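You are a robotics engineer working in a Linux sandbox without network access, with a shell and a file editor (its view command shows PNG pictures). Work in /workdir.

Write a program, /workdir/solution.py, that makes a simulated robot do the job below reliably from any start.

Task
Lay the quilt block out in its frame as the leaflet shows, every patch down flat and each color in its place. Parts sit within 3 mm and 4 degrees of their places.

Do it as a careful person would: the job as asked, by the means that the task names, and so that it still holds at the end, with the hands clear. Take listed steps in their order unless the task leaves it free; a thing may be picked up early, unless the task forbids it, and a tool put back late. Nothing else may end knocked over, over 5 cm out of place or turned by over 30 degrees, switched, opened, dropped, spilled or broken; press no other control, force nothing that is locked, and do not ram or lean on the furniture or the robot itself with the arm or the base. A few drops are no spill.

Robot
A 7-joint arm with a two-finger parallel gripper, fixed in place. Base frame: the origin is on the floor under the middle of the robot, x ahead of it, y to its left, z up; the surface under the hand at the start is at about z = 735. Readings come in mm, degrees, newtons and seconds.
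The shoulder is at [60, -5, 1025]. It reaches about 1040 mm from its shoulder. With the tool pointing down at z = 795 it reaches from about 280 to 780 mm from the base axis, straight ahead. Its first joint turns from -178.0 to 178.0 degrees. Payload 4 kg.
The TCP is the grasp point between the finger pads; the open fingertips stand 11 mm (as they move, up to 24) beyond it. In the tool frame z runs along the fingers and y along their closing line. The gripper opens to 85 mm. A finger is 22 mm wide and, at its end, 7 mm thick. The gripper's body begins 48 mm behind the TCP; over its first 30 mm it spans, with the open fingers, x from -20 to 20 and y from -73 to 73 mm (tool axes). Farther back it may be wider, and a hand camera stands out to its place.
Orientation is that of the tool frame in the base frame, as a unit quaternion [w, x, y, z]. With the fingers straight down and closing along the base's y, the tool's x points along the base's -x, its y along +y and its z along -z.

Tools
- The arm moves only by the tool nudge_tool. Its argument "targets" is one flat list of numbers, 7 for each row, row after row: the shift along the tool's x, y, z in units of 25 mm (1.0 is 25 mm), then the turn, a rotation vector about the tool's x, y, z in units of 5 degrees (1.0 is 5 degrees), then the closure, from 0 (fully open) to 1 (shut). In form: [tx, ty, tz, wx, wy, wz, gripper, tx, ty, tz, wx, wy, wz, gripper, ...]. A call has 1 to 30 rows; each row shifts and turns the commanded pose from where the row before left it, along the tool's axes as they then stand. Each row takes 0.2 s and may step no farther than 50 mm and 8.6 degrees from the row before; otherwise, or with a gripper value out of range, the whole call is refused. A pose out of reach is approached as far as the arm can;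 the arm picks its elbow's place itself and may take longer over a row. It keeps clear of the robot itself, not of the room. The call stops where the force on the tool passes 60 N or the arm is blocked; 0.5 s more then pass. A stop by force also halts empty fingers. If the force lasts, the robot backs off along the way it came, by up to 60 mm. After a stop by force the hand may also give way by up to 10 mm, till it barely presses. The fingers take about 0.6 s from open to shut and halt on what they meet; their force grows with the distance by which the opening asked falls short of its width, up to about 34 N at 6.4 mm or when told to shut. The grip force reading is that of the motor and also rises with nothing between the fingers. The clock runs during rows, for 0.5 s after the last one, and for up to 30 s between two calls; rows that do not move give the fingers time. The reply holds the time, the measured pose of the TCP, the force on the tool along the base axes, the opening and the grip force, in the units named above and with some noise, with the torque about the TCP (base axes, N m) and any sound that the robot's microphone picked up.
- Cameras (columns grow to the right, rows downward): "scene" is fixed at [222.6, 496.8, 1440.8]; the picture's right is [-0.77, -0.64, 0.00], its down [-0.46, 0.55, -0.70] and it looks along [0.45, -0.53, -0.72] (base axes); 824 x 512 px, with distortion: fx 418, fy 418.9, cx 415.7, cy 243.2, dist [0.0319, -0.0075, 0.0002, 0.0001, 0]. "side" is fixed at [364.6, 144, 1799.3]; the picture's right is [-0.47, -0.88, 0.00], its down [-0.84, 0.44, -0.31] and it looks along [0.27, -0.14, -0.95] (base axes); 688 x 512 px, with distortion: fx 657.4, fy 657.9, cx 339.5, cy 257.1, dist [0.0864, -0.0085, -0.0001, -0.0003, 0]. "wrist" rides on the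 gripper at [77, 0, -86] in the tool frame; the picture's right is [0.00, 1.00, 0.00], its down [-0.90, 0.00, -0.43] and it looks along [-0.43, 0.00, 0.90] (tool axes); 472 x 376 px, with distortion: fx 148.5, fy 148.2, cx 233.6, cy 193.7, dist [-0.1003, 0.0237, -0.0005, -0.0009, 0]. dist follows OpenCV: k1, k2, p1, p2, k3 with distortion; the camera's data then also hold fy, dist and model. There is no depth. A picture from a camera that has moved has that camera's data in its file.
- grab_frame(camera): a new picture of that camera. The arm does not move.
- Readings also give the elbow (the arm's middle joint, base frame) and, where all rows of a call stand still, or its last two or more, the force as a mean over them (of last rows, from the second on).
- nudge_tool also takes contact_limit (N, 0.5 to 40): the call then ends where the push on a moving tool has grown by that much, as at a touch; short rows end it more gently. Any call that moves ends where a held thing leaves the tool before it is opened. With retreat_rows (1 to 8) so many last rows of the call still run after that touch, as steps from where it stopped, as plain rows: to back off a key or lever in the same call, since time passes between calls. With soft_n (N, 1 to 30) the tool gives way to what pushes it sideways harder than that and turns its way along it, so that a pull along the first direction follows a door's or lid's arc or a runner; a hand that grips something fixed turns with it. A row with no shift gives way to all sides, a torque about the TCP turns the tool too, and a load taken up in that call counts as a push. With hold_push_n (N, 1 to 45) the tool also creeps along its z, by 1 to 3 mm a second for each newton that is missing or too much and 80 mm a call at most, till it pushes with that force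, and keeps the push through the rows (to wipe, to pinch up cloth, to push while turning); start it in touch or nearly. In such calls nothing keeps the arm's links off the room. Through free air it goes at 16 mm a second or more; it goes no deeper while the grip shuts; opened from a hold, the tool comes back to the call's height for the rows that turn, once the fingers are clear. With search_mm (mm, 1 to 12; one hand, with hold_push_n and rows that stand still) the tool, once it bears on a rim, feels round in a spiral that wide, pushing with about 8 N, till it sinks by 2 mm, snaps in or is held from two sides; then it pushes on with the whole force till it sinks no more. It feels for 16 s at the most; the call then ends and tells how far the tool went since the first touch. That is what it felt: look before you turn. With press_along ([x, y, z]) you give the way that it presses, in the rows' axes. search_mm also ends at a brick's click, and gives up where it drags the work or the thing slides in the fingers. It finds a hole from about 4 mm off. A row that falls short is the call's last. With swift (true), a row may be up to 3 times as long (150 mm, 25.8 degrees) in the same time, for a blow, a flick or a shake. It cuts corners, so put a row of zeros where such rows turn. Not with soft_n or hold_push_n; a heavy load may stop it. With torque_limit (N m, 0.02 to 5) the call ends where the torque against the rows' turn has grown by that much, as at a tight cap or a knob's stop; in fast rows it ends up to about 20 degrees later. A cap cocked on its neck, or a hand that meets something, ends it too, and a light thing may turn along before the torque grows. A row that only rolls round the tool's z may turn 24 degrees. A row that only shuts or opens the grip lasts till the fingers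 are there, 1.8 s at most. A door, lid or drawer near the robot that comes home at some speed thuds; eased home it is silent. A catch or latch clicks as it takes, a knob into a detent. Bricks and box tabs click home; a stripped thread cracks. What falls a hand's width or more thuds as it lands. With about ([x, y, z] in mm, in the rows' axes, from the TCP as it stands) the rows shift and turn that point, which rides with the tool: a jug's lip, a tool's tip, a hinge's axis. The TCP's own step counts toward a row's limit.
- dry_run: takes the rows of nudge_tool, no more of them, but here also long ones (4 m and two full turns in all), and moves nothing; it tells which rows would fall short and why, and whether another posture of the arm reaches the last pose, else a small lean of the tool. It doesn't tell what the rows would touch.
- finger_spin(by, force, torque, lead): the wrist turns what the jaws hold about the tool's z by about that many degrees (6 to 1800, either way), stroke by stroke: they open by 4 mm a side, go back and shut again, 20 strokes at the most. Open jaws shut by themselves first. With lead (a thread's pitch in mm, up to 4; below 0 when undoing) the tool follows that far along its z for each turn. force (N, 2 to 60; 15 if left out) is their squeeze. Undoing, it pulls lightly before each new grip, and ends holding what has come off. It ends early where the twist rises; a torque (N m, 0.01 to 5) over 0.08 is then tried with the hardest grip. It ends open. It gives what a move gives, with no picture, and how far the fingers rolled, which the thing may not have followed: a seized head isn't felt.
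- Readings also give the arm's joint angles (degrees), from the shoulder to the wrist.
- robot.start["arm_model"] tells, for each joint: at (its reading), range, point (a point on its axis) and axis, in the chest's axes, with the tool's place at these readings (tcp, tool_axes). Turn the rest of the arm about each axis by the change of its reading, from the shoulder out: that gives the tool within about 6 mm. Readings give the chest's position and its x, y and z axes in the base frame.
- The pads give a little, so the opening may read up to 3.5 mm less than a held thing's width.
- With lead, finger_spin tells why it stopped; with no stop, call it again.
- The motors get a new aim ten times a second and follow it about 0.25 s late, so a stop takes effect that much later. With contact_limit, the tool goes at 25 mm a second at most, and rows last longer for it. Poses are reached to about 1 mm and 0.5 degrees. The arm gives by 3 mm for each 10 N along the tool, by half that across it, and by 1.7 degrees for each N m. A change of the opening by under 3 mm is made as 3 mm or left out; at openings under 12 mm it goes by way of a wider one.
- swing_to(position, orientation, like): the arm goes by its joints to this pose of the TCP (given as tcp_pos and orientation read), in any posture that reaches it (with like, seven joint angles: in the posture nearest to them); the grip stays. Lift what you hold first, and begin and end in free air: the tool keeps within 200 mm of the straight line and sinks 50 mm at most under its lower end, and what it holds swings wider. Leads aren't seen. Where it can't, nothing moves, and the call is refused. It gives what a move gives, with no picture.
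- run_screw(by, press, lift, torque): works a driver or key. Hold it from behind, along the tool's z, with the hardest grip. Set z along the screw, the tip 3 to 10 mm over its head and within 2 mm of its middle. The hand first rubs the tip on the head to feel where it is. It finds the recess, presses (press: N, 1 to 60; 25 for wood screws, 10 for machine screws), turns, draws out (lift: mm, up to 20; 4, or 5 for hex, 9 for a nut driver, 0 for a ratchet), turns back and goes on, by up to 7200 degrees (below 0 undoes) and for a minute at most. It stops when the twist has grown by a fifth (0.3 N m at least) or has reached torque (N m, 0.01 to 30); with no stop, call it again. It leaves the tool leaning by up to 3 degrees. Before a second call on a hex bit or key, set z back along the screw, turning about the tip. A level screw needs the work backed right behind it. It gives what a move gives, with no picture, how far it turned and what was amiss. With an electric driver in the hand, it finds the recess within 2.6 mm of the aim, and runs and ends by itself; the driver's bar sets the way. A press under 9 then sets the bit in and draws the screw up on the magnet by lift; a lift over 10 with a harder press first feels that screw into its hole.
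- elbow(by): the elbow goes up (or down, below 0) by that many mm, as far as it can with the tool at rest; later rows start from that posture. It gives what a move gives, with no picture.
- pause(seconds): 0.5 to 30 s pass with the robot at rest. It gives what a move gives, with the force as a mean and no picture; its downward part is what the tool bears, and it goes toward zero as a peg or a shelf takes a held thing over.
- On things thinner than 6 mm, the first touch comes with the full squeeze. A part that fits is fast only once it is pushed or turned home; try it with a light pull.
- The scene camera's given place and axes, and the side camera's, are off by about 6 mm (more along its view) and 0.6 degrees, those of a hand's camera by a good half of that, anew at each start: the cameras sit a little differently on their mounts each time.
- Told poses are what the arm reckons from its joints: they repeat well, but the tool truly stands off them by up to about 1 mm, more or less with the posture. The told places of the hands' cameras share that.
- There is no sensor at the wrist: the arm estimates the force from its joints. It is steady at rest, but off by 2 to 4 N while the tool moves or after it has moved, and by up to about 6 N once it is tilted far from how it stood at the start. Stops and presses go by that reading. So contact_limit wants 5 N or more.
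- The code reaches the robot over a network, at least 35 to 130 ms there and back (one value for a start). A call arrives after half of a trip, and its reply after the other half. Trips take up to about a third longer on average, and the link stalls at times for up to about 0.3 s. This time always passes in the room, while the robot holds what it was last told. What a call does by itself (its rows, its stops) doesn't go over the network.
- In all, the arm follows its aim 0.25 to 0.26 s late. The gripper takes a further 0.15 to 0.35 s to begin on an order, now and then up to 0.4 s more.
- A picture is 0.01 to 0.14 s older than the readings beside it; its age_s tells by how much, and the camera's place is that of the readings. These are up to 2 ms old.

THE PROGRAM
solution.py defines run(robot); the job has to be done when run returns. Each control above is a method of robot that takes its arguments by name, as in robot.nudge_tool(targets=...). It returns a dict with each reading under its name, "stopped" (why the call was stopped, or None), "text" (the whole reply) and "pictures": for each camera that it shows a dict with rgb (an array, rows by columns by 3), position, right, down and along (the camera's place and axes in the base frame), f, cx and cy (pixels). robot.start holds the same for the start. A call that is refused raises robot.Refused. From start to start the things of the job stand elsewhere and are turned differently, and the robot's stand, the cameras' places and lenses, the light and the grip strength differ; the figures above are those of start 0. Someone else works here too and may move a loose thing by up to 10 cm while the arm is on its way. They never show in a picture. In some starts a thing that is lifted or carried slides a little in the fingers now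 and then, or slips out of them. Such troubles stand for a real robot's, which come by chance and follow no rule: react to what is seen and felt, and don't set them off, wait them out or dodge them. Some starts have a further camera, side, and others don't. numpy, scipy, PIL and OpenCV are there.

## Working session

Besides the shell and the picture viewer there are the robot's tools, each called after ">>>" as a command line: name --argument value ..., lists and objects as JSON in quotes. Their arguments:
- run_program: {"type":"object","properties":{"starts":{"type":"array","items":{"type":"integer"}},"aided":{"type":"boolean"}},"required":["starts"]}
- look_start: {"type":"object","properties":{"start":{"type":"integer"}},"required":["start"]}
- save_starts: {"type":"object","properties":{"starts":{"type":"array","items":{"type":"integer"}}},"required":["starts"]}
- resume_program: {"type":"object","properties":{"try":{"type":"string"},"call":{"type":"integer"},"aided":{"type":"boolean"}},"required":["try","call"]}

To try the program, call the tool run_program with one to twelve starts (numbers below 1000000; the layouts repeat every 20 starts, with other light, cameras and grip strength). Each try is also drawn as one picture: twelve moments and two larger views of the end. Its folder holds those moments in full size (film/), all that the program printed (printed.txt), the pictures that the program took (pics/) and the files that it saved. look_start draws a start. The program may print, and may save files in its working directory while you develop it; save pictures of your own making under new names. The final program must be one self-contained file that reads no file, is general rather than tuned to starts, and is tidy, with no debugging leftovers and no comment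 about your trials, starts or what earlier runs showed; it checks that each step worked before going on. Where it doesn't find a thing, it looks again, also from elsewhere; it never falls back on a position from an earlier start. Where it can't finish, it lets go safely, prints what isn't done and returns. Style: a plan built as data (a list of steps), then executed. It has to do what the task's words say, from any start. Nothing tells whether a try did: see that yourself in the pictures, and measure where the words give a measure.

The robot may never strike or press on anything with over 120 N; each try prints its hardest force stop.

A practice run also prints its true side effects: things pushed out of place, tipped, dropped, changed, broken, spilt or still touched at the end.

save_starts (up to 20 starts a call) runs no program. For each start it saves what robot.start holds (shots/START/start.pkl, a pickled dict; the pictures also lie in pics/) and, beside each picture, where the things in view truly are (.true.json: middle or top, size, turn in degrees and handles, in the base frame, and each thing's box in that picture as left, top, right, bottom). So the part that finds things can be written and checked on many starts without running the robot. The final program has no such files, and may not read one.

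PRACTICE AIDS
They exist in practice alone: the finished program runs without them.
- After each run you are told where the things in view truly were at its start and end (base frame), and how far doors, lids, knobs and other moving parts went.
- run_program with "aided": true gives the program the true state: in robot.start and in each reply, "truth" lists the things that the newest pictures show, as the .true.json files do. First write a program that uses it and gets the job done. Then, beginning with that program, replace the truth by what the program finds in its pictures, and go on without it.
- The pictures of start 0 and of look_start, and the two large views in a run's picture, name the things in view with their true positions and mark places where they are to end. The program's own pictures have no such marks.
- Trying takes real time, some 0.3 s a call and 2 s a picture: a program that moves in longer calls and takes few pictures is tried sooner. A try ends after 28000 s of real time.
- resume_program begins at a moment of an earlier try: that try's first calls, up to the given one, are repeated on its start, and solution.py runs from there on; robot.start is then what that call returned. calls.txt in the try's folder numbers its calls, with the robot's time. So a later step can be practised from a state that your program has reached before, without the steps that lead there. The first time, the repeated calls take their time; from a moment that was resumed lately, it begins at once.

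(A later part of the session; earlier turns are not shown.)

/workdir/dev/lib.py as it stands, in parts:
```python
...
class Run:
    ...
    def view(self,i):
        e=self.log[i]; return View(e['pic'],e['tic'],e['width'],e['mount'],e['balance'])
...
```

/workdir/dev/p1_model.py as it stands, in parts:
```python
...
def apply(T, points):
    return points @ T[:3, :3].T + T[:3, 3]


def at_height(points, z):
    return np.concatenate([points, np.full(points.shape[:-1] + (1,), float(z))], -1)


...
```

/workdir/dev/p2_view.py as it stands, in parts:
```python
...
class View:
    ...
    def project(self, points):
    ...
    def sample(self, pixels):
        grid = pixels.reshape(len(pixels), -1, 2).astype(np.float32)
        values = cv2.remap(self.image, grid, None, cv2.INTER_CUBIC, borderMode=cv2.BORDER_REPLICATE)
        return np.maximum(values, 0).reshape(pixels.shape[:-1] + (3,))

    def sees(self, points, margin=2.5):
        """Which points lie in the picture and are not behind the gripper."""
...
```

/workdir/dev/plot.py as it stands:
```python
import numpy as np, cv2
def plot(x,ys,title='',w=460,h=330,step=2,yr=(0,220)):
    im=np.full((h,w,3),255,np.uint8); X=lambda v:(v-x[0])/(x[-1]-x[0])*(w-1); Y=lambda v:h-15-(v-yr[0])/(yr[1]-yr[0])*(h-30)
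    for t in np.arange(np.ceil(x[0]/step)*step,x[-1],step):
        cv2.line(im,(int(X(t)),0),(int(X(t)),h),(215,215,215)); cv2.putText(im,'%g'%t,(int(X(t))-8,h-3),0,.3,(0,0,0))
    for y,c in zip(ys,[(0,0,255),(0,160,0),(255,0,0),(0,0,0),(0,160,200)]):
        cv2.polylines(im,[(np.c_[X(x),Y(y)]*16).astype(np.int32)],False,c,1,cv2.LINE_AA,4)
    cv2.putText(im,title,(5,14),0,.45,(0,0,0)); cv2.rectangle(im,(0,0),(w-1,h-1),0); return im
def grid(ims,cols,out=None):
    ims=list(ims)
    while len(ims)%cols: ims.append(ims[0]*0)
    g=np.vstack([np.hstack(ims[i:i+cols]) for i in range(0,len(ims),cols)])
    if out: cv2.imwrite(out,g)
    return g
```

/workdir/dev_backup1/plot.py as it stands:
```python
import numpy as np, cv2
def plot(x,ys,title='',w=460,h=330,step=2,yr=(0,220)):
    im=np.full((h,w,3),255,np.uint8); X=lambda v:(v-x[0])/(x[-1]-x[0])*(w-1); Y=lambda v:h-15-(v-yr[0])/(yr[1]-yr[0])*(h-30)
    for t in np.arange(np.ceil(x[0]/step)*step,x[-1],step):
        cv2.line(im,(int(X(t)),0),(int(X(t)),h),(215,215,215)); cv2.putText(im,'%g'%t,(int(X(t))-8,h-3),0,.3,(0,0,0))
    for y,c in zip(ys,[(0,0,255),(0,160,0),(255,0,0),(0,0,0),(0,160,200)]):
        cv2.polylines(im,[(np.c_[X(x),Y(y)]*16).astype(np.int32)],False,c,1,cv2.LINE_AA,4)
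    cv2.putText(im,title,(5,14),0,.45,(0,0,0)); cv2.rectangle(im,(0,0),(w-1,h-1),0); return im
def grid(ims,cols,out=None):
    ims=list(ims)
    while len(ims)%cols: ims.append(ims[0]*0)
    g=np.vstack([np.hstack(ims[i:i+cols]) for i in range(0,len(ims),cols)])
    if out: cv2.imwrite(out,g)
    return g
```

View /workdir/v/a.png

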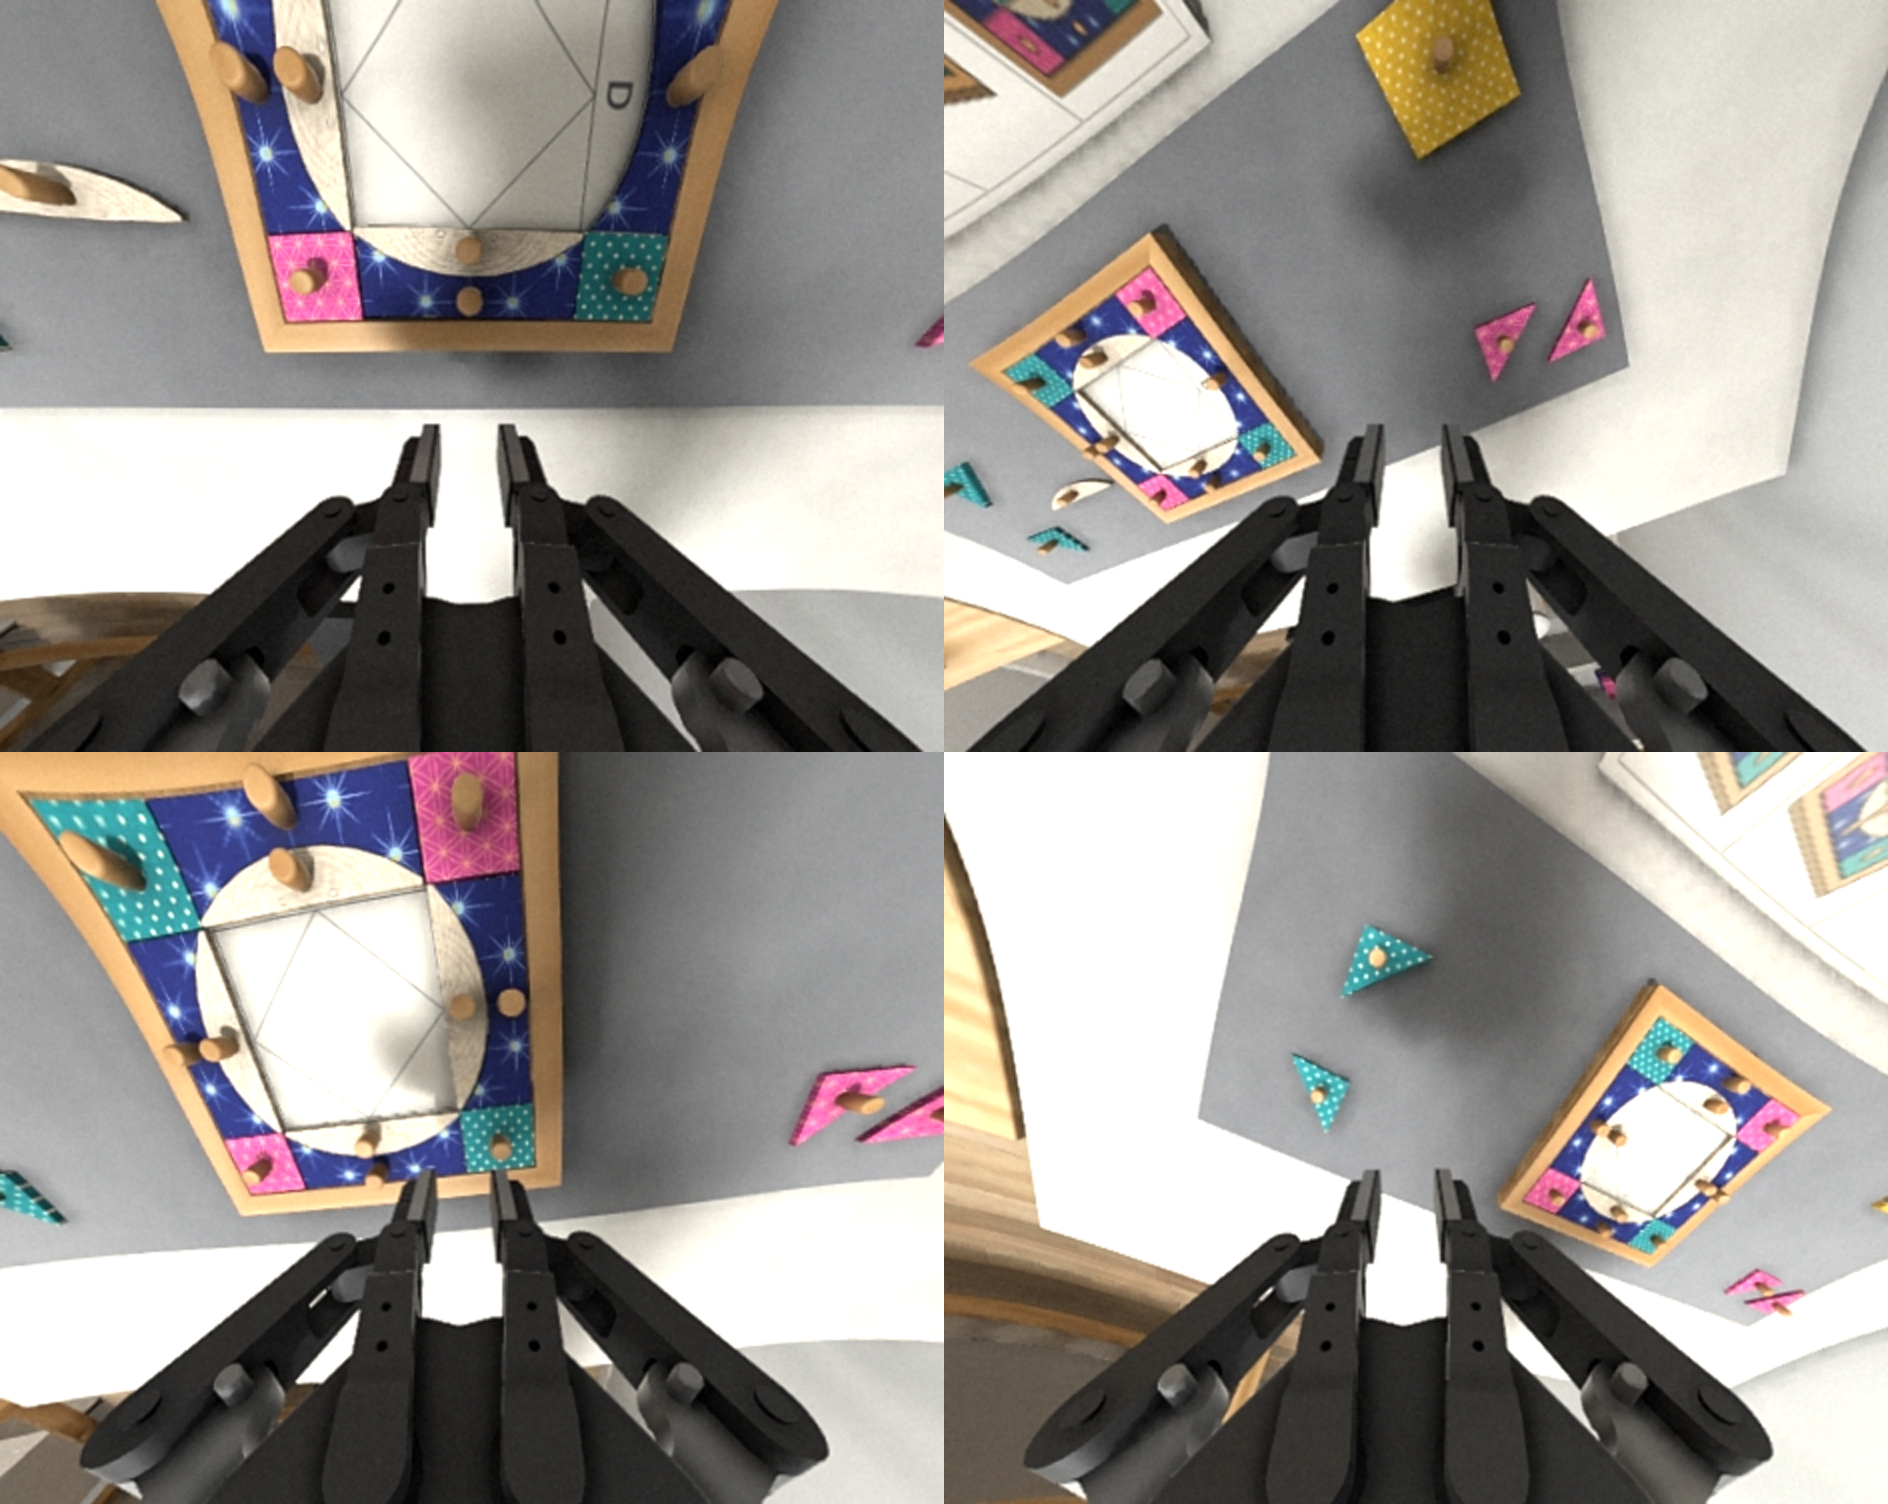

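```bash
cd /workdir/runs; for d in 007_start1 007_start5 007_start6 007_start7; do echo == $d; grep -B1 -A5 "SLIP" $d/printed.txt | grep -v "frame \[" | cut -c1-210; done; echo; grep -B12 "right navy arch': the patch does not" 007_start3/printed.txt | cut -c1-210; grep -B7 -A4 "did not find the knob" 007_start5/printed.txt | cut -c1-210
```

```text
== 007_start1
    [pic 42] TRUE held [ 76.86  82.1  -37.17] yaw 0.2 tilt 0    held still [-0.06  0.12 -0.08] 0.18 3 moved [ 0.49 -0.09 -4.59] 0.94 15
    SLIP
  touch entry [2.5 0. ] 1.2 off [ 0.79  0.16  0.14  0.11 -0.1  -0.1 ] 1.0
  slid [ 0.23 -0.19  0.   -0.   -0.   -0.1 ] z 0.7
  check [ 0.06  0.29 -0.51] 0.86 free [ 1.06  0.31 -1.11] 0.89 rise 2.6 OFF [-0.41  0.1 ] [0.42 0.61] crowd 0.84
--
    [pic 47] TRUE held [ 0.08  0.25 -1.29] yaw -2.9 tilt 9    held still [-0.13  0.05 -0.06] 0.5 5 moved [ 1.08 -0.18 -3.01] 0.9 9
    SLIP
  touch entry [-0.25  2.5 ] 1.0 off [ 0.15 -0.77 -0.71 -0.02 -0.06  0.02] 1.0
  slid [-0.45  1.07  0.    0.   -0.    0.26] z 1.0
  check [ 0.16 -1.31 -0.42] 0.95 free [-0.08  0.22  0.12] 0.95 rise 0.1 OFF [-0.29 -0.94] [0.99 0.16] crowd 0.31
== 007_start5
    [pic 67] TRUE held [ 0.65  0.82 -0.04] yaw -4.0 tilt 0    held still [-0.07 -0.09 -0.05] 0.27 3 moved [-1.75 -0.09 -3.17] 0.77 10
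    SLIP
  touch entry [-1.75 -4.25] 2.4 off [-0.06  0.16 -0.51 -0.14 -0.13  0.3 ] 2.32
  slid [-0.37 -0.16  0.    0.   -0.    0.3 ] z 0.4
  check [-0.11 -0.95 -1.14] 1.0 free [ 0.37  0.95 -0.06] 1.0 rise 0.9 OFF [-0.48 -0.21] [0.52 0.85] crowd 1.9
== 007_start6
    [pic 88] TRUE held [-0.93  0.03 -0.58] yaw 0.1 tilt 0    held still [0.28 0.21 0.02] 0.57 4 moved [ 1.33 -0.18  0.43] 1.0 6
    SLIP
  touch entry [ 2.   -2.75] 2.6 off [ 0.54  0.01  0.17  0.03 -0.03  0.02] 2.4
  slid [ 0.51 -0.52  0.    0.   -0.    0.02] z 0.9
  check [ 0.61  1.01 -0.62] 0.98 free [-0.09 -1.28  0.43] 0.98 rise 0.9 OFF [0.27 1.34] [1.37 0.59] crowd 0.82
== 007_start7
    [pic 61] TRUE held [-0.54 -0.9  -0.38] yaw 2.6 tilt 2    held still [-0.07  0.01  0.13] 0.3 3 moved [0.49 0.26 2.75] 0.9 9
    SLIP
  touch entry [0.  2.5] 1.0 off [ 0.58 -0.12  0.52  0.13 -0.07  0.27] 0.6
  slid [ 0.13  0.19 -0.   -0.   -0.    0.11] z 0.6
  check [ 0.47 -0.45 -0.01] 0.92 free [-0.75 -0.45 -0.48] 0.84 rise -0.6 OFF [ 0.59 -0.96] [1.13 0.09] crowd 0.6
--
    [pic 93] TRUE held [ 1.55  0.57 -0.29] yaw 4.9 tilt 0    held still [-0.05 -0.24  0.08] 0.43 3 moved [ 0.81 -0.07  4.47] 1.0 6
    SLIP
  touch entry [ 2.5 -3.5] 2.8 off [ 0.19  0.   -0.74 -0.01 -0.11 -0.04] 2.8
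  slid [ 0.36 -0.74  0.   -0.   -0.   -0.04] z 0.5
  check [-0.58  0.75  0.29] 1.0 free [ 0.09 -0.49 -0.8 ] 1.0 rise 0.5 OFF [-1.07  0.86] [1.38 0.25] crowd -0.01
--
    [pic 109] TRUE held [ 0.57  0.28 -9.92] yaw -40.3 tilt 1    held still [-0.12  0.06  0.07] 0.24 4 moved [-0.42 -0.2   4.9 ] 0.78 14
    SLIP
  touch entry [-0.25  0.25] 1.2 off [ 0.46  0.21  9.01  0.05 -0.07  0.1 ] 1.0
  touch entry [-1.  0.] 0.4 off [-0.29  0.19  8.91  0.05 -0.07  0.1 ] -0.2
  touch entry [ 0.75 -0.5 ] 0.2 off [-0.26 -0.15  8.82  0.05 -0.07  0.1 ] 0.2
  touch entry [1.75 0.25] -0.8 off [ 0.07  0.27  8.72  0.05 -0.07  0.1 ] -0.8

  slid [ 0.39 -0.21  0.    0.   -0.   -0.03] z 0.8
    [pic 48]    [pic 49]    frame [-0.02 -1.32 -0.15 -0.02 -0.09  0.11] 1.0 95 95
  check [0.11 1.4  0.19] 0.95 free [-0.64 -2.19  0.12] 0.95 rise -0.5 OFF [0.5  0.49] [0.7  0.16] crowd 1.22
    [pic 50]    [pic 51]  examine [631.12 -88.66 765.92] 0.8 0.88 60
  grasp 0.0 lean 0 twist 100.0 at [631.12 -88.66 765.92] from above [-0.26  0.05  2.59 -0.27  0.69 -0.33]
  width 12.4 [-0.45 -0.57 -0.02  0.12  0.11  0.21]
    [pic 52] TRUE held [ 0.65 -0.39 -3.11] yaw -0.5 tilt 1    held still [-0.55  0.38  0.1 ] 0.8 8 moved [-2.3  -0.46  0.36] 1.0 10
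    frame [-0.01  0.   -0.24  0.02  0.   -0.04] 1.0 12 12
  touch entry [0.25 2.5 ] 1.0 off [-0.08 -0.39  2.93  0.25  0.01 -0.1 ] 0.8
  touch entry [1.75 2.75] -0.8 off [-0.67 -0.74  2.92 -0.15 -0.24 -0.1 ] 0.2
  touch entry [-1.5   2.75] -1.0 off [ 0.56  0.05  2.82  0.01  0.25 -0.1 ] -0.6
  touch entry [2.   3.25] -1.0 off [ 1.01 -0.22  6.52 -0.07 -0.48 -0.1 ] -2.0
Setback in 'lay the right navy arch': the patch does not go down
  slid [-0.03 -0.03 -0.   -0.    0.   -0.1 ] z 1.1
    [pic 12]    [pic 13]    frame [ 0.06  0.03  0.09  0.    0.   -0.01] 1.0 127 127
  check [-0.28  0.21 -0.4 ] 0.97 free [-0.06 -0.22 -0.29] 1.0 rise 0.1 OFF [0.39 0.88] [0.96 0.5 ] crowd 0.48
near left pink corner square
    [pic 14]    [pic 15]  examine [748.93 334.72 749.03] 0.5 1.0 34
  grasp 1.8 lean 12 twist -21.0 at [748.95 334.75 749.16] from above [ 0.    0.07 -0.04 -0.    0.01  0.28]
  width 0.0 [ 0.06  0.06  0.42 -0.08 -0.09  0.11]
Setback in 'lay the near left pink corner square': the fingers did not find the knob
near left pink corner square
    [pic 16]    [pic 17]    [pic 18]      astray Kind(shape='corner square', colour='pink') 4 0.24589339 [753.7 368.8 753.2] 78.0
      astray Kind(shape='corner square', colour='pink') 4 0.24589339 [756.2 368.8 753.2] 78.0
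      astray Kind(shape='corner square', colour='pink') 18.0 0.2372297 [ 844.   -143.09  767.2 ] 42.0
```

```bash
cd /workdir/runs; for d in 006_start2 007_start4 007_start5 007_start6 007_start7; do echo == $d; grep  "  check" $d/printed.txt | sed 's/.*rise \(\S*\) OFF.*crowd \(.*\)/\2(\1)/' | tr '\n' ' '; echo; grep -A14 "^middle yellow" $d/printed.txt | grep touch | cut -c1-150; done; grep -B8 "left cream curve': the patch does not" 007_start1/printed.txt | cut -c1-200; tail -n 3 007_start4/calls.txt
```

```text
== 006_start2
0.0(-1.3) 0.53(-1.0) 0.35(-1.7) 0.56(-0.6) 0.11(0.6) 0.83(1.1) 0.35(1.8) 0.74(2.3) 0.66(-0.5) -0.06(-0.1) -0.14(1.4) 0.31(0.4) 0.59(-1.6) 1.71(1.3) 0.98(-1.7) -0.6(1.4) -0.04(-0.3) 0.71(2.4) 0.0(1.8) 
  touch entry [-0.5  0. ] 0.8 off [ 0.35 -0.26  0.46 -0.02 -0.28 -0.28] 0.8 arm [ 0.47 -0.1   0.32  0.06 -0.29 -0.21]
== 007_start4
0.04(-0.5) 0.26(0.1) 0.42(0.1) 0.49(-0.2) 0.77(0.5) 0.7(-0.3) 0.21(1.2) 0.57(1.1) 0.57(0.8) 0.27(0.6) -0.01(-0.2) -0.03(0.9) -0.06(-0.0) 0.29(-0.2) 0.62(-0.2) 0.61(0.5) 0.0(-0.8) 
  touch entry [0.   0.25] 1.12 off [-0.    0.03 -0.67 -0.12 -0.09  0.25] 1.0
== 007_start5
0.48(0.1) 0.35(-1.0) 0.19(-0.6) 0.13(-0.8) 0.46(1.2) 0.36(0.2) 0.19(1.1) 0.34(0.4) 0.49(0.4) 1.9(0.9) -0.06(-0.1) -0.05(0.2) 0.13(1.0) 0.16(0.2) 0.05(0.1) 0.11(0.9) 0.59(-0.1) 0.0(1.1) 
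  touch entry [-0.25  0.25] 1.28 off [ 0.41 -0.13  0.26  0.14 -0.25  0.1 ] 1.0
== 007_start6
0.06(0.8) 0.17(0.4) 0.64(-0.2) 0.19(-0.3) 0.71(-0.0) 0.52(-0.4) 0.19(1.3) 0.44(0.4) 0.78(0.8) -0.54(-0.4) 1.68(0.7) 0.02(0.4) 0.04(0.3) 0.14(0.4) 0.82(0.9) 1.02(-0.4) 0.36(-0.6) 0.01(1.4) 0.0(0.7) 
  touch entry [-0.25 -0.25] 0.84 off [ 0.3   0.12  0.7  -0.08  0.09 -0.15] 0.8
== 007_start7
0.22(-0.2) 0.53(-0.1) 0.14(0.6) 1.23(-0.6) 0.09(0.8) 0.58(0.4) 0.45(1.0) 0.75(1.5) 0.6(-0.6) 0.45(0.3) 0.78(0.5) 0.26(0.1) 0.4(0.2) -0.14(0.8) -0.01(0.5) -0.07(0.6) 0.66(0.0) 0.0(0.4) 
  touch entry [-0.25  0.25] 1.2 off [ 0.46  0.21  9.01  0.05 -0.07  0.1 ] 1.0
  touch entry [-1.  0.] 0.4 off [-0.29  0.19  8.91  0.05 -0.07  0.1 ] -0.2
  touch entry [ 0.75 -0.5 ] 0.2 off [-0.26 -0.15  8.82  0.05 -0.07  0.1 ] 0.2
  touch entry [1.75 0.25] -0.8 off [ 0.07  0.27  8.72  0.05 -0.07  0.1 ] -0.8
  touch entry [-0.25  0.25] 1.2 off [ 0.89  0.37  0.23  0.15 -0.01  0.25] 0.6
  grasp 0.3 lean 0 twist 22.0 at [ 530.24 -215.54  750.  ] from above [-0.05  0.03  0.49  0.01  0.01  0.02]
  width 12.4 [ 0.14  0.34 -0.2  -0.1  -0.02  0.19]
    [pic 58] TRUE held [-0.17  0.41 -0.23] yaw -5.8 tilt 0    held still [0. 0. 0.] 0.0 0 moved [ 0.86 -0.04 -6.55] 0.55 6
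    frame [-0.1  -0.2  -0.17 -0.    0.   -0.  ] 1.0 19 19
  touch entry [-0.75 -4.25] 2.04 off [ 0.75 -0.79  4.07 -0.18  0.33  0.29] 1.4
  touch entry [-1.75 -4.25] 1.4 off [ 0.61  0.04  5.07  0.3   0.01 -0.19] 1.6
  touch entry [-3.   -4.25] 0.28 off [ 0.18 -0.61  4.87 -0.02  0.17  0.29] 1.08
  touch entry [ 1.25 -6.25] 0.4 off [ 0.34 -0.55  3.66 -0.1   0.57 -0.19] -0.2
Setback in 'lay the left cream curve': the patch does not go down
340 554.2 s grab_frame
341 555.3 s nudge_tool
342 556.5 s nudge_tool
```

```bash
cd /workdir/runs; cat > /workdir/dev/held.py <<'E'
import re,sys,glob
rows=[]
for pat in sys.argv[1:]:
  for f in sorted(glob.glob(f'/workdir/runs/{pat}*/printed.txt')+glob.glob(f'/workdir/runs/{pat}*/dev.txt')):
    name=''
    for l in open(f):
        if l[0].islower(): name=l.strip()
        m=re.search(r'pic (\d+)\] TRUE held \[(.*?)\] yaw (\S+) tilt (\S+)\s+held still \[(.*?)\] (\S+) (\S+) moved \[(.*?)\] (\S+) (\S+)',l)
        if m: rows.append((float(m[6]),f.split('/')[-2],m[1],name[-22:],m[2],m[3],m[4],m[7],m[8],m[9],m[10]))
print(len(rows))
for r in sorted(rows):
    y=(float(r[5])+22.5)%45-22.5
    if r[0]<0.7 or abs(y)>1.5: print('still %.2f %s pic %s %s true [%s] yaw %s tilt %s | n %s moved [%s] %s %s'%r)
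E
python3 /workdir/dev/held.py 007 006
```

```text
159
still 0.00 006_start2 pic 49 left navy arch true [ 0.41  0.37 -0.94] yaw -0.3 tilt 0 | n 0 moved [-2.76  0.05 -0.01  0.02  0.09  0.47] 0.85 11
still 0.00 007_start1 pic 58 left cream curve true [-0.17  0.41 -0.23] yaw -5.8 tilt 0 | n 0 moved [ 0.86 -0.04 -6.55] 0.55 6
still 0.06 006_start1 pic 62 near navy arch true [ 76.62  82.45 -37.68] yaw -0.2 tilt 0 | n 1 moved [ 0.95 -0.16 -1.83  0.77  0.58  5.2 ] 0.82 14
still 0.18 007_start1 pic 42 near navy arch true [ 76.86  82.1  -37.17] yaw 0.2 tilt 0 | n 3 moved [ 0.49 -0.09 -4.59] 0.94 15
still 0.20 006_start2 pic 43 left navy arch true [ 0.35  1.27 -0.92] yaw -0.1 tilt 0 | n 2 moved [-3.   -0.28  0.74 -0.27 -1.38  0.3 ] 1.0 14
still 0.24 007_start7 pic 109 le yellow large square true [ 0.57  0.28 -9.92] yaw -40.3 tilt 1 | n 4 moved [-0.42 -0.2   4.9 ] 0.78 14
still 0.27 007_start5 pic 67 left cream curve true [ 0.65  0.82 -0.04] yaw -4.0 tilt 0 | n 3 moved [-1.75 -0.09 -3.17] 0.77 10
still 0.30 006_start2 pic 55 left navy arch true [ 0.41  0.3  -0.13] yaw -0.3 tilt 0 | n 3 moved [-2.58  0.05 -0.01  0.04 -0.11  0.4 ] 0.7 7
still 0.30 007_start7 pic 61 right navy arch true [-0.54 -0.9  -0.38] yaw 2.6 tilt 2 | n 3 moved [0.49 0.26 2.75] 0.9 9
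still 0.40 006_start2 pic 109 far left pink triangle true [-0.33 -0.02  1.84] yaw -1.1 tilt 0 | n 2 moved [-1.87  0.05 -0.   -0.03 -0.46  0.54] 1.0 5
still 0.43 007_start7 pic 93 ear left teal triangle true [ 1.55  0.57 -0.29] yaw 4.9 tilt 0 | n 3 moved [ 0.81 -0.07  4.47] 1.0 6
still 0.50 006_start1 pic 48 left navy arch true [ 0.27  0.52 -0.43] yaw 2.0 tilt 0 | n 5 moved [-1.8  -0.61  0.14 -0.68 -0.99  1.21] 0.8 8
still 0.50 007_start1 pic 47 right navy arch true [ 0.08  0.25 -1.29] yaw -2.9 tilt 9 | n 5 moved [ 1.08 -0.18 -3.01] 0.9 9
still 0.55 006_start2 pic 84 left cream curve true [-0.13 -0.32 -0.47] yaw -0.5 tilt 0 | n 6 moved [-2.    0.14  0.24 -0.12 -4.68  1.  ] 0.69 9
still 0.56 006_start1 pic 80 near navy arch true [75.44 81.11 -6.75] yaw 0.1 tilt 0 | n 10 moved [-0.26  0.46  0.06 -0.61  1.26  1.87] 0.82 14
still 0.57 007_start6 pic 88 ear left teal triangle true [-0.93  0.03 -0.58] yaw 0.1 tilt 0 | n 4 moved [ 1.33 -0.18  0.43] 1.0 6
still 0.58 007_start1 pic 63 left cream curve true [ 0.07  0.35 -0.75] yaw -0.0 tilt 0 | n 7 moved [-1.01  0.42  1.21] 0.75 9
still 0.58 007_start3 pic 68 left cream curve true [-0.21  0.32 -0.48] yaw -0.8 tilt 0 | n 7 moved [-0.31  0.49  0.34] 0.82 9
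still 0.58 007_start6 pic 58 left cream curve true [-0.31 -0.26 -0.76] yaw 0.2 tilt 0 | n 7 moved [-0.12 -0.08  0.1 ] 0.58 7
still 0.58 007_start7 pic 82 right cream curve true [ 0.54 -0.52 -1.  ] yaw -0.3 tilt 0 | n 7 moved [-0.51 -0.2   0.1 ] 0.58 7
still 0.60 006_start1 pic 42 far navy arch true [ 0.23  0.68 -1.5 ] yaw 0.1 tilt 0 | n 6 moved [ 1.55 -0.04  0.51 -0.01  0.67  0.05] 1.0 8
still 0.60 006_start1 pic 47 left navy arch true [ 0.43  1.06 -0.62] yaw 2.0 tilt 1 | n 6 moved [ 0.85  0.01  0.22 -0.08 -0.17  1.94] 0.9 9
still 0.62 006_start1 pic 76 near navy arch true [ 76.89  82.45 -37.7 ] yaw -0.1 tilt 0 | n 10 moved [ 0.43  0.08 -1.36  0.43  2.1   0.77] 0.69 11
still 0.64 007_start5 pic 82 right cream curve true [ 1.05  0.02 -0.89] yaw -0.3 tilt 0 | n 7 moved [ 0.27 -0.21 -0.07] 0.82 9
still 0.65 006_start1 pic 54 near navy arch true [77.94 82.79 -0.88] yaw 0.0 tilt 0 | n 11 moved [-0.22 -0.25  1.15  0.1   2.56 -0.4 ] 0.88 15
still 0.67 007_start7 pic 72 left cream curve true [-0.22  0.01 -1.02] yaw -0.4 tilt 0 | n 8 moved [-1.67  0.13  0.35] 0.73 11
still 0.80 007_start7 pic 31 ght pink corner square true [ 0.4  -0.58 -0.85] yaw 2.6 tilt 0 | n 4 moved [ 0.09 -0.13  2.99] 1.0 6
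still 1.00 006_start1 pic 11 eft teal corner square true [ 42.31 259.08 -52.49] yaw 4.9 tilt 0 | n 5 moved [ 0.93 -0.03  0.05  0.03  0.45  0.23] 1.0 5
still 1.00 006_start1 pic 12 eft teal corner square true [ 42.04 259.   -15.15] yaw 4.9 tilt 0 | n 5 moved [ 0.15  0.03 -0.03 -0.02 -0.19 -0.55] 1.0 5
still 1.00 006_start2 pic 11 eft teal corner square true [ 43.35 257.22 -50.74] yaw 4.3 tilt 0 | n 5 moved [ 0.46 -0.1   0.    0.01  0.03 -0.14] 1.0 5
still 1.00 006_start2 pic 12 eft teal corner square true [ 42.44 257.86 -14.5 ] yaw 4.8 tilt 0 | n 5 moved [ 0.08 -0.17  0.16  0.12  1.27 -0.02] 1.0 5
still 1.00 007_start4 pic 11 eft teal corner square true [ 42.82 258.39 -50.93] yaw 5.0 tilt 0 | n 5 moved [0.63 0.3  0.17] 1.0 4
```

```bash
cd /workdir/dev; cat > t23.py <<'E'
from lib import *
# colour statistics of laid cream curves vs the frame's floor vs knobs
for name in ('007_start1','007_start3','007_start4','007_start5','007_start6','007_start7','006_start2'):
    R=Run(name); out=[]
    for i,e in enumerate(R.log):
        cur=[n for n in e['laid'] if 'cream' in n]
        if not cur or any('triangle' in n for n in e['laid']) or 'look_down' not in e['who']: continue
        v=R.view(i); F=e['frame']
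        if np.linalg.norm(v.eye[:2]-F[:2,3])>120: continue
        def stat(p):
            c=np.log(v.sample(v.project(p[None]))[0]+8); ok=v.sees(p)
            return np.median((c[:,0]-c[:,2])[ok]),np.median(np.hypot(c[:,0]-c[:,1],c[:,2]-c[:,1])[ok]),np.exp(np.median(c[ok,1]))
        fl=stat(apply(F,at_height(np.random.rand(60,2)*80-40,0)))
        cs=[stat(apply(F@e['laid'][n],at_height(np.c_[np.zeros(20)-3,np.r_[np.linspace(-35,-14,10),np.linspace(14,35,10)]],0))) for n in cur]
        ks=[stat(apply(F@e['laid'][n],at_height(np.random.rand(20,2)*4-2,18))) for n in cur]
        out.append(np.r_[fl,np.min(cs,0),np.max(cs,0),np.min(ks,0)[:2]])
    out=np.array(out); print(name,len(out),'floor warm',out[:,0].min().round(2),out[:,0].max().round(2),'cream warm',out[:,3].min().round(2),out[:,6].max().round(2),'strength max',out[:,7].max().round(2),'bright',out[:,8].max().round(),'knob warm min',out[:,9].min().round(2),'strength',out[:,10].min().round(2))
E
python3 t23.py; grep -h "  examine" ../runs/007*/printed.txt | sed 's/.*examine \[//; s/\]//' | awk '{z=$3; if(z<756) print int((z-749.4)*2+100.5)/2-50, int($4)}' | sort -n | uniq -c | tr '\n' ';'
```

```text
007_start1 18 floor warm 0.08 0.1 cream warm nan nan strength max nan bright nan knob warm min nan strength nan
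007_start3 12 floor warm 0.08 0.11 cream warm nan nan strength max nan bright nan knob warm min nan strength nan
007_start4 5 floor warm 0.05 0.1 cream warm nan nan strength max nan bright nan knob warm min nan strength nan
007_start5 7 floor warm 0.08 0.11 cream warm nan nan strength max nan bright nan knob warm min nan strength nan
007_start6 7 floor warm 0.08 0.1 cream warm nan nan strength max nan bright nan knob warm min nan strength nan
007_start7 5 floor warm 0.08 0.1 cream warm nan nan strength max nan bright nan knob warm min nan strength nan
006_start2 6 floor warm 0.03 0.11 cream warm nan nan strength max nan bright nan knob warm min nan strength nan
      1 -2 0;      4 -1.5 0;      8 -1 0;      2 -1 1;     15 -0.5 0;     29 0 0;      1 0 1;     22 0.5 0;      2 0.5 1;     11 1 0;      1 1 1;      1 1.5 0;      1 2 0;
numpy/_core/fromnumeric.py:3860: RuntimeWarning: Mean of empty slice.
  return _methods._mean(a, axis=axis, dtype=dtype,
numpy/_core/_methods.py:144: RuntimeWarning: invalid value encountered in divide
  ret = ret.dtype.type(ret / rcount)
```

```bash
cd /workdir/dev; sed -i 's/np.min(cs,0),np.max(cs,0),np.min(ks,0)/np.nanmin(cs,0),np.nanmax(cs,0),np.nanmin(ks,0)/' t23.py; python3 t23.py 2>/dev/null
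```

```text
007_start1 18 floor warm 0.07 0.1 cream warm 0.18 0.23 strength max 0.17 bright 209.0 knob warm min 0.53 strength 0.38
007_start3 12 floor warm 0.08 0.12 cream warm 0.18 0.25 strength max 0.18 bright 246.0 knob warm min 0.37 strength 0.26
007_start4 5 floor warm 0.06 0.1 cream warm 0.15 0.24 strength max 0.17 bright 246.0 knob warm min 0.41 strength 0.29
007_start5 7 floor warm 0.08 0.11 cream warm 0.18 0.24 strength max 0.17 bright 203.0 knob warm min 0.49 strength 0.35
007_start6 7 floor warm 0.08 0.11 cream warm 0.18 0.23 strength max 0.17 bright 202.0 knob warm min 0.43 strength 0.31
007_start7 5 floor warm 0.07 0.1 cream warm 0.18 0.23 strength max 0.17 bright 216.0 knob warm min 0.44 strength 0.32
006_start2 6 floor warm 0.03 0.11 cream warm 0.05 0.24 strength max 0.18 bright 263.0 knob warm min 0.43 strength 0.31
```

```bash
cd /workdir/runs/007_start4; ls -la . film | head -50; python3 - <<'E'
import pickle
d=pickle.load(open('log.pkl','rb'))
for t in d['log'][-1]['truth']: print(t)
E
```

```text
.:
total 53540
drwxr-xr-x  4 agent agent     4096 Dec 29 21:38 .
drwxr-xr-x 14 agent agent     4096 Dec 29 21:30 ..
-rw-r--r--  1 agent agent     7703 Jan  1  1970 calls.txt
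drwxr-xr-x  2 agent agent     4096 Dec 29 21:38 film
-rw-r--r--  1 agent agent  1341517 Jan  1  1970 film.png
-rw-r--r--  1 agent agent 53347430 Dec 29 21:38 log.pkl
drwxr-xr-x  2 agent agent    12288 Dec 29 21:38 pics
-rw-r--r--  1 agent agent    20071 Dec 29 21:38 printed.txt
-rw-r--r--  1 agent agent    66076 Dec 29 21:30 solution.py

film:
total 2624
drwxr-xr-x 2 agent agent   4096 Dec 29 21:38 .
drwxr-xr-x 4 agent agent   4096 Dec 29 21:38 ..
-rw-r--r-- 1 agent agent 231141 Jan  1  1970 00_0s.png
-rw-r--r-- 1 agent agent 223633 Jan  1  1970 01_27s.png
-rw-r--r-- 1 agent agent 218010 Jan  1  1970 02_54s.png
-rw-r--r-- 1 agent agent 223274 Jan  1  1970 03_82s.png
-rw-r--r-- 1 agent agent 223365 Jan  1  1970 04_109s.png
-rw-r--r-- 1 agent agent 215553 Jan  1  1970 05_140s.png
-rw-r--r-- 1 agent agent 219595 Jan  1  1970 06_189s.png
-rw-r--r-- 1 agent agent 213759 Jan  1  1970 07_234s.png
-rw-r--r-- 1 agent agent 216033 Jan  1  1970 08_292s.png
-rw-r--r-- 1 agent agent 221242 Jan  1  1970 09_369s.png
-rw-r--r-- 1 agent agent 219222 Jan  1  1970 10_460s.png
-rw-r--r-- 1 agent agent 228539 Jan  1  1970 11_557s.png
{'name': 'block frame', 'centre': [630.0, 0.0, 754.0], 'size': [240.0, 240.0, 20.0], 'yaw': -90.0, 'tilt': 0, 'foot_top_z': [744.0, 764.0]}
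{'name': 'large square patch', 'centre': [630.0, 1.0, 769.0], 'size': [80.0, 80.0, 23.0], 'yaw': -45.0, 'tilt': 0, 'foot_top_z': [758.0, 781.0]}
{'name': 'triangle patch', 'centre': [601.0, 29.0, 769.0], 'size': [56.0, 56.0, 23.0], 'yaw': 90.0, 'tilt': 0, 'foot_top_z': [758.0, 781.0]}
{'name': 'cream curve patch', 'centre': [561.0, 0.0, 769.0], 'size': [114.0, 23.0, 23.0], 'yaw': 90.0, 'tilt': 0, 'foot_top_z': [758.0, 781.0]}
{'name': 'navy arch patch', 'centre': [631.0, -81.0, 769.0], 'size': [114.0, 41.0, 23.0], 'yaw': 180.0, 'tilt': 0, 'foot_top_z': [758.0, 781.0]}
{'name': 'corner square patch', 'centre': [551.0, 80.0, 769.0], 'size': [44.0, 44.0, 23.0], 'yaw': -90.0, 'tilt': 0, 'foot_top_z': [758.0, 781.0]}
{'name': 'triangle patch', 'centre': [660.0, 30.0, 769.0], 'size': [56.0, 56.0, 23.0], 'yaw': 0.0, 'tilt': 0, 'foot_top_z': [758.0, 781.0]}
{'name': 'cream curve patch', 'centre': [631.0, -69.0, 769.0], 'size': [114.0, 23.0, 23.0], 'yaw': 180.0, 'tilt': 0, 'foot_top_z': [758.0, 781.0]}
{'name': 'navy arch patch', 'centre': [549.0, 0.0, 769.0], 'size': [114.0, 41.0, 23.0], 'yaw': 90.0, 'tilt': 0, 'foot_top_z': [758.0, 781.0]}
{'name': 'corner square patch', 'centre': [550.0, -80.0, 769.0], 'size': [44.0, 44.0, 23.0], 'yaw': -90.0, 'tilt': 0, 'foot_top_z': [758.0, 781.0]}
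{'name': 'triangle patch', 'centre': [659.0, -29.0, 769.0], 'size': [56.0, 56.0, 23.0], 'yaw': -90.0, 'tilt': 0, 'foot_top_z': [758.0, 781.0]}
{'name': 'cream curve patch', 'centre': [631.0, 70.0, 769.0], 'size': [114.0, 23.0, 23.0], 'yaw': 0.0, 'tilt': 0, 'foot_top_z': [758.0, 781.0]}
{'name': 'navy arch patch', 'centre': [712.0, 1.0, 769.0], 'size': [114.0, 41.0, 23.0], 'yaw': -90.0, 'tilt': 0, 'foot_top_z': [758.0, 781.0]}
{'name': 'corner square patch', 'centre': [710.0, -80.0, 769.0], 'size': [44.0, 44.0, 23.0], 'yaw': -180.0, 'tilt': 0, 'foot_top_z': [758.0, 781.0]}
{'name': 'triangle patch', 'centre': [601.0, -29.0, 769.0], 'size': [56.0, 56.0, 23.0], 'yaw': -179.0, 'tilt': 0, 'foot_top_z': [758.0, 781.0]}
{'name': 'cream curve patch', 'centre': [700.0, 0.0, 769.0], 'size': [114.0, 23.0, 23.0], 'yaw': -90.0, 'tilt': 0, 'foot_top_z': [758.0, 781.0]}
```

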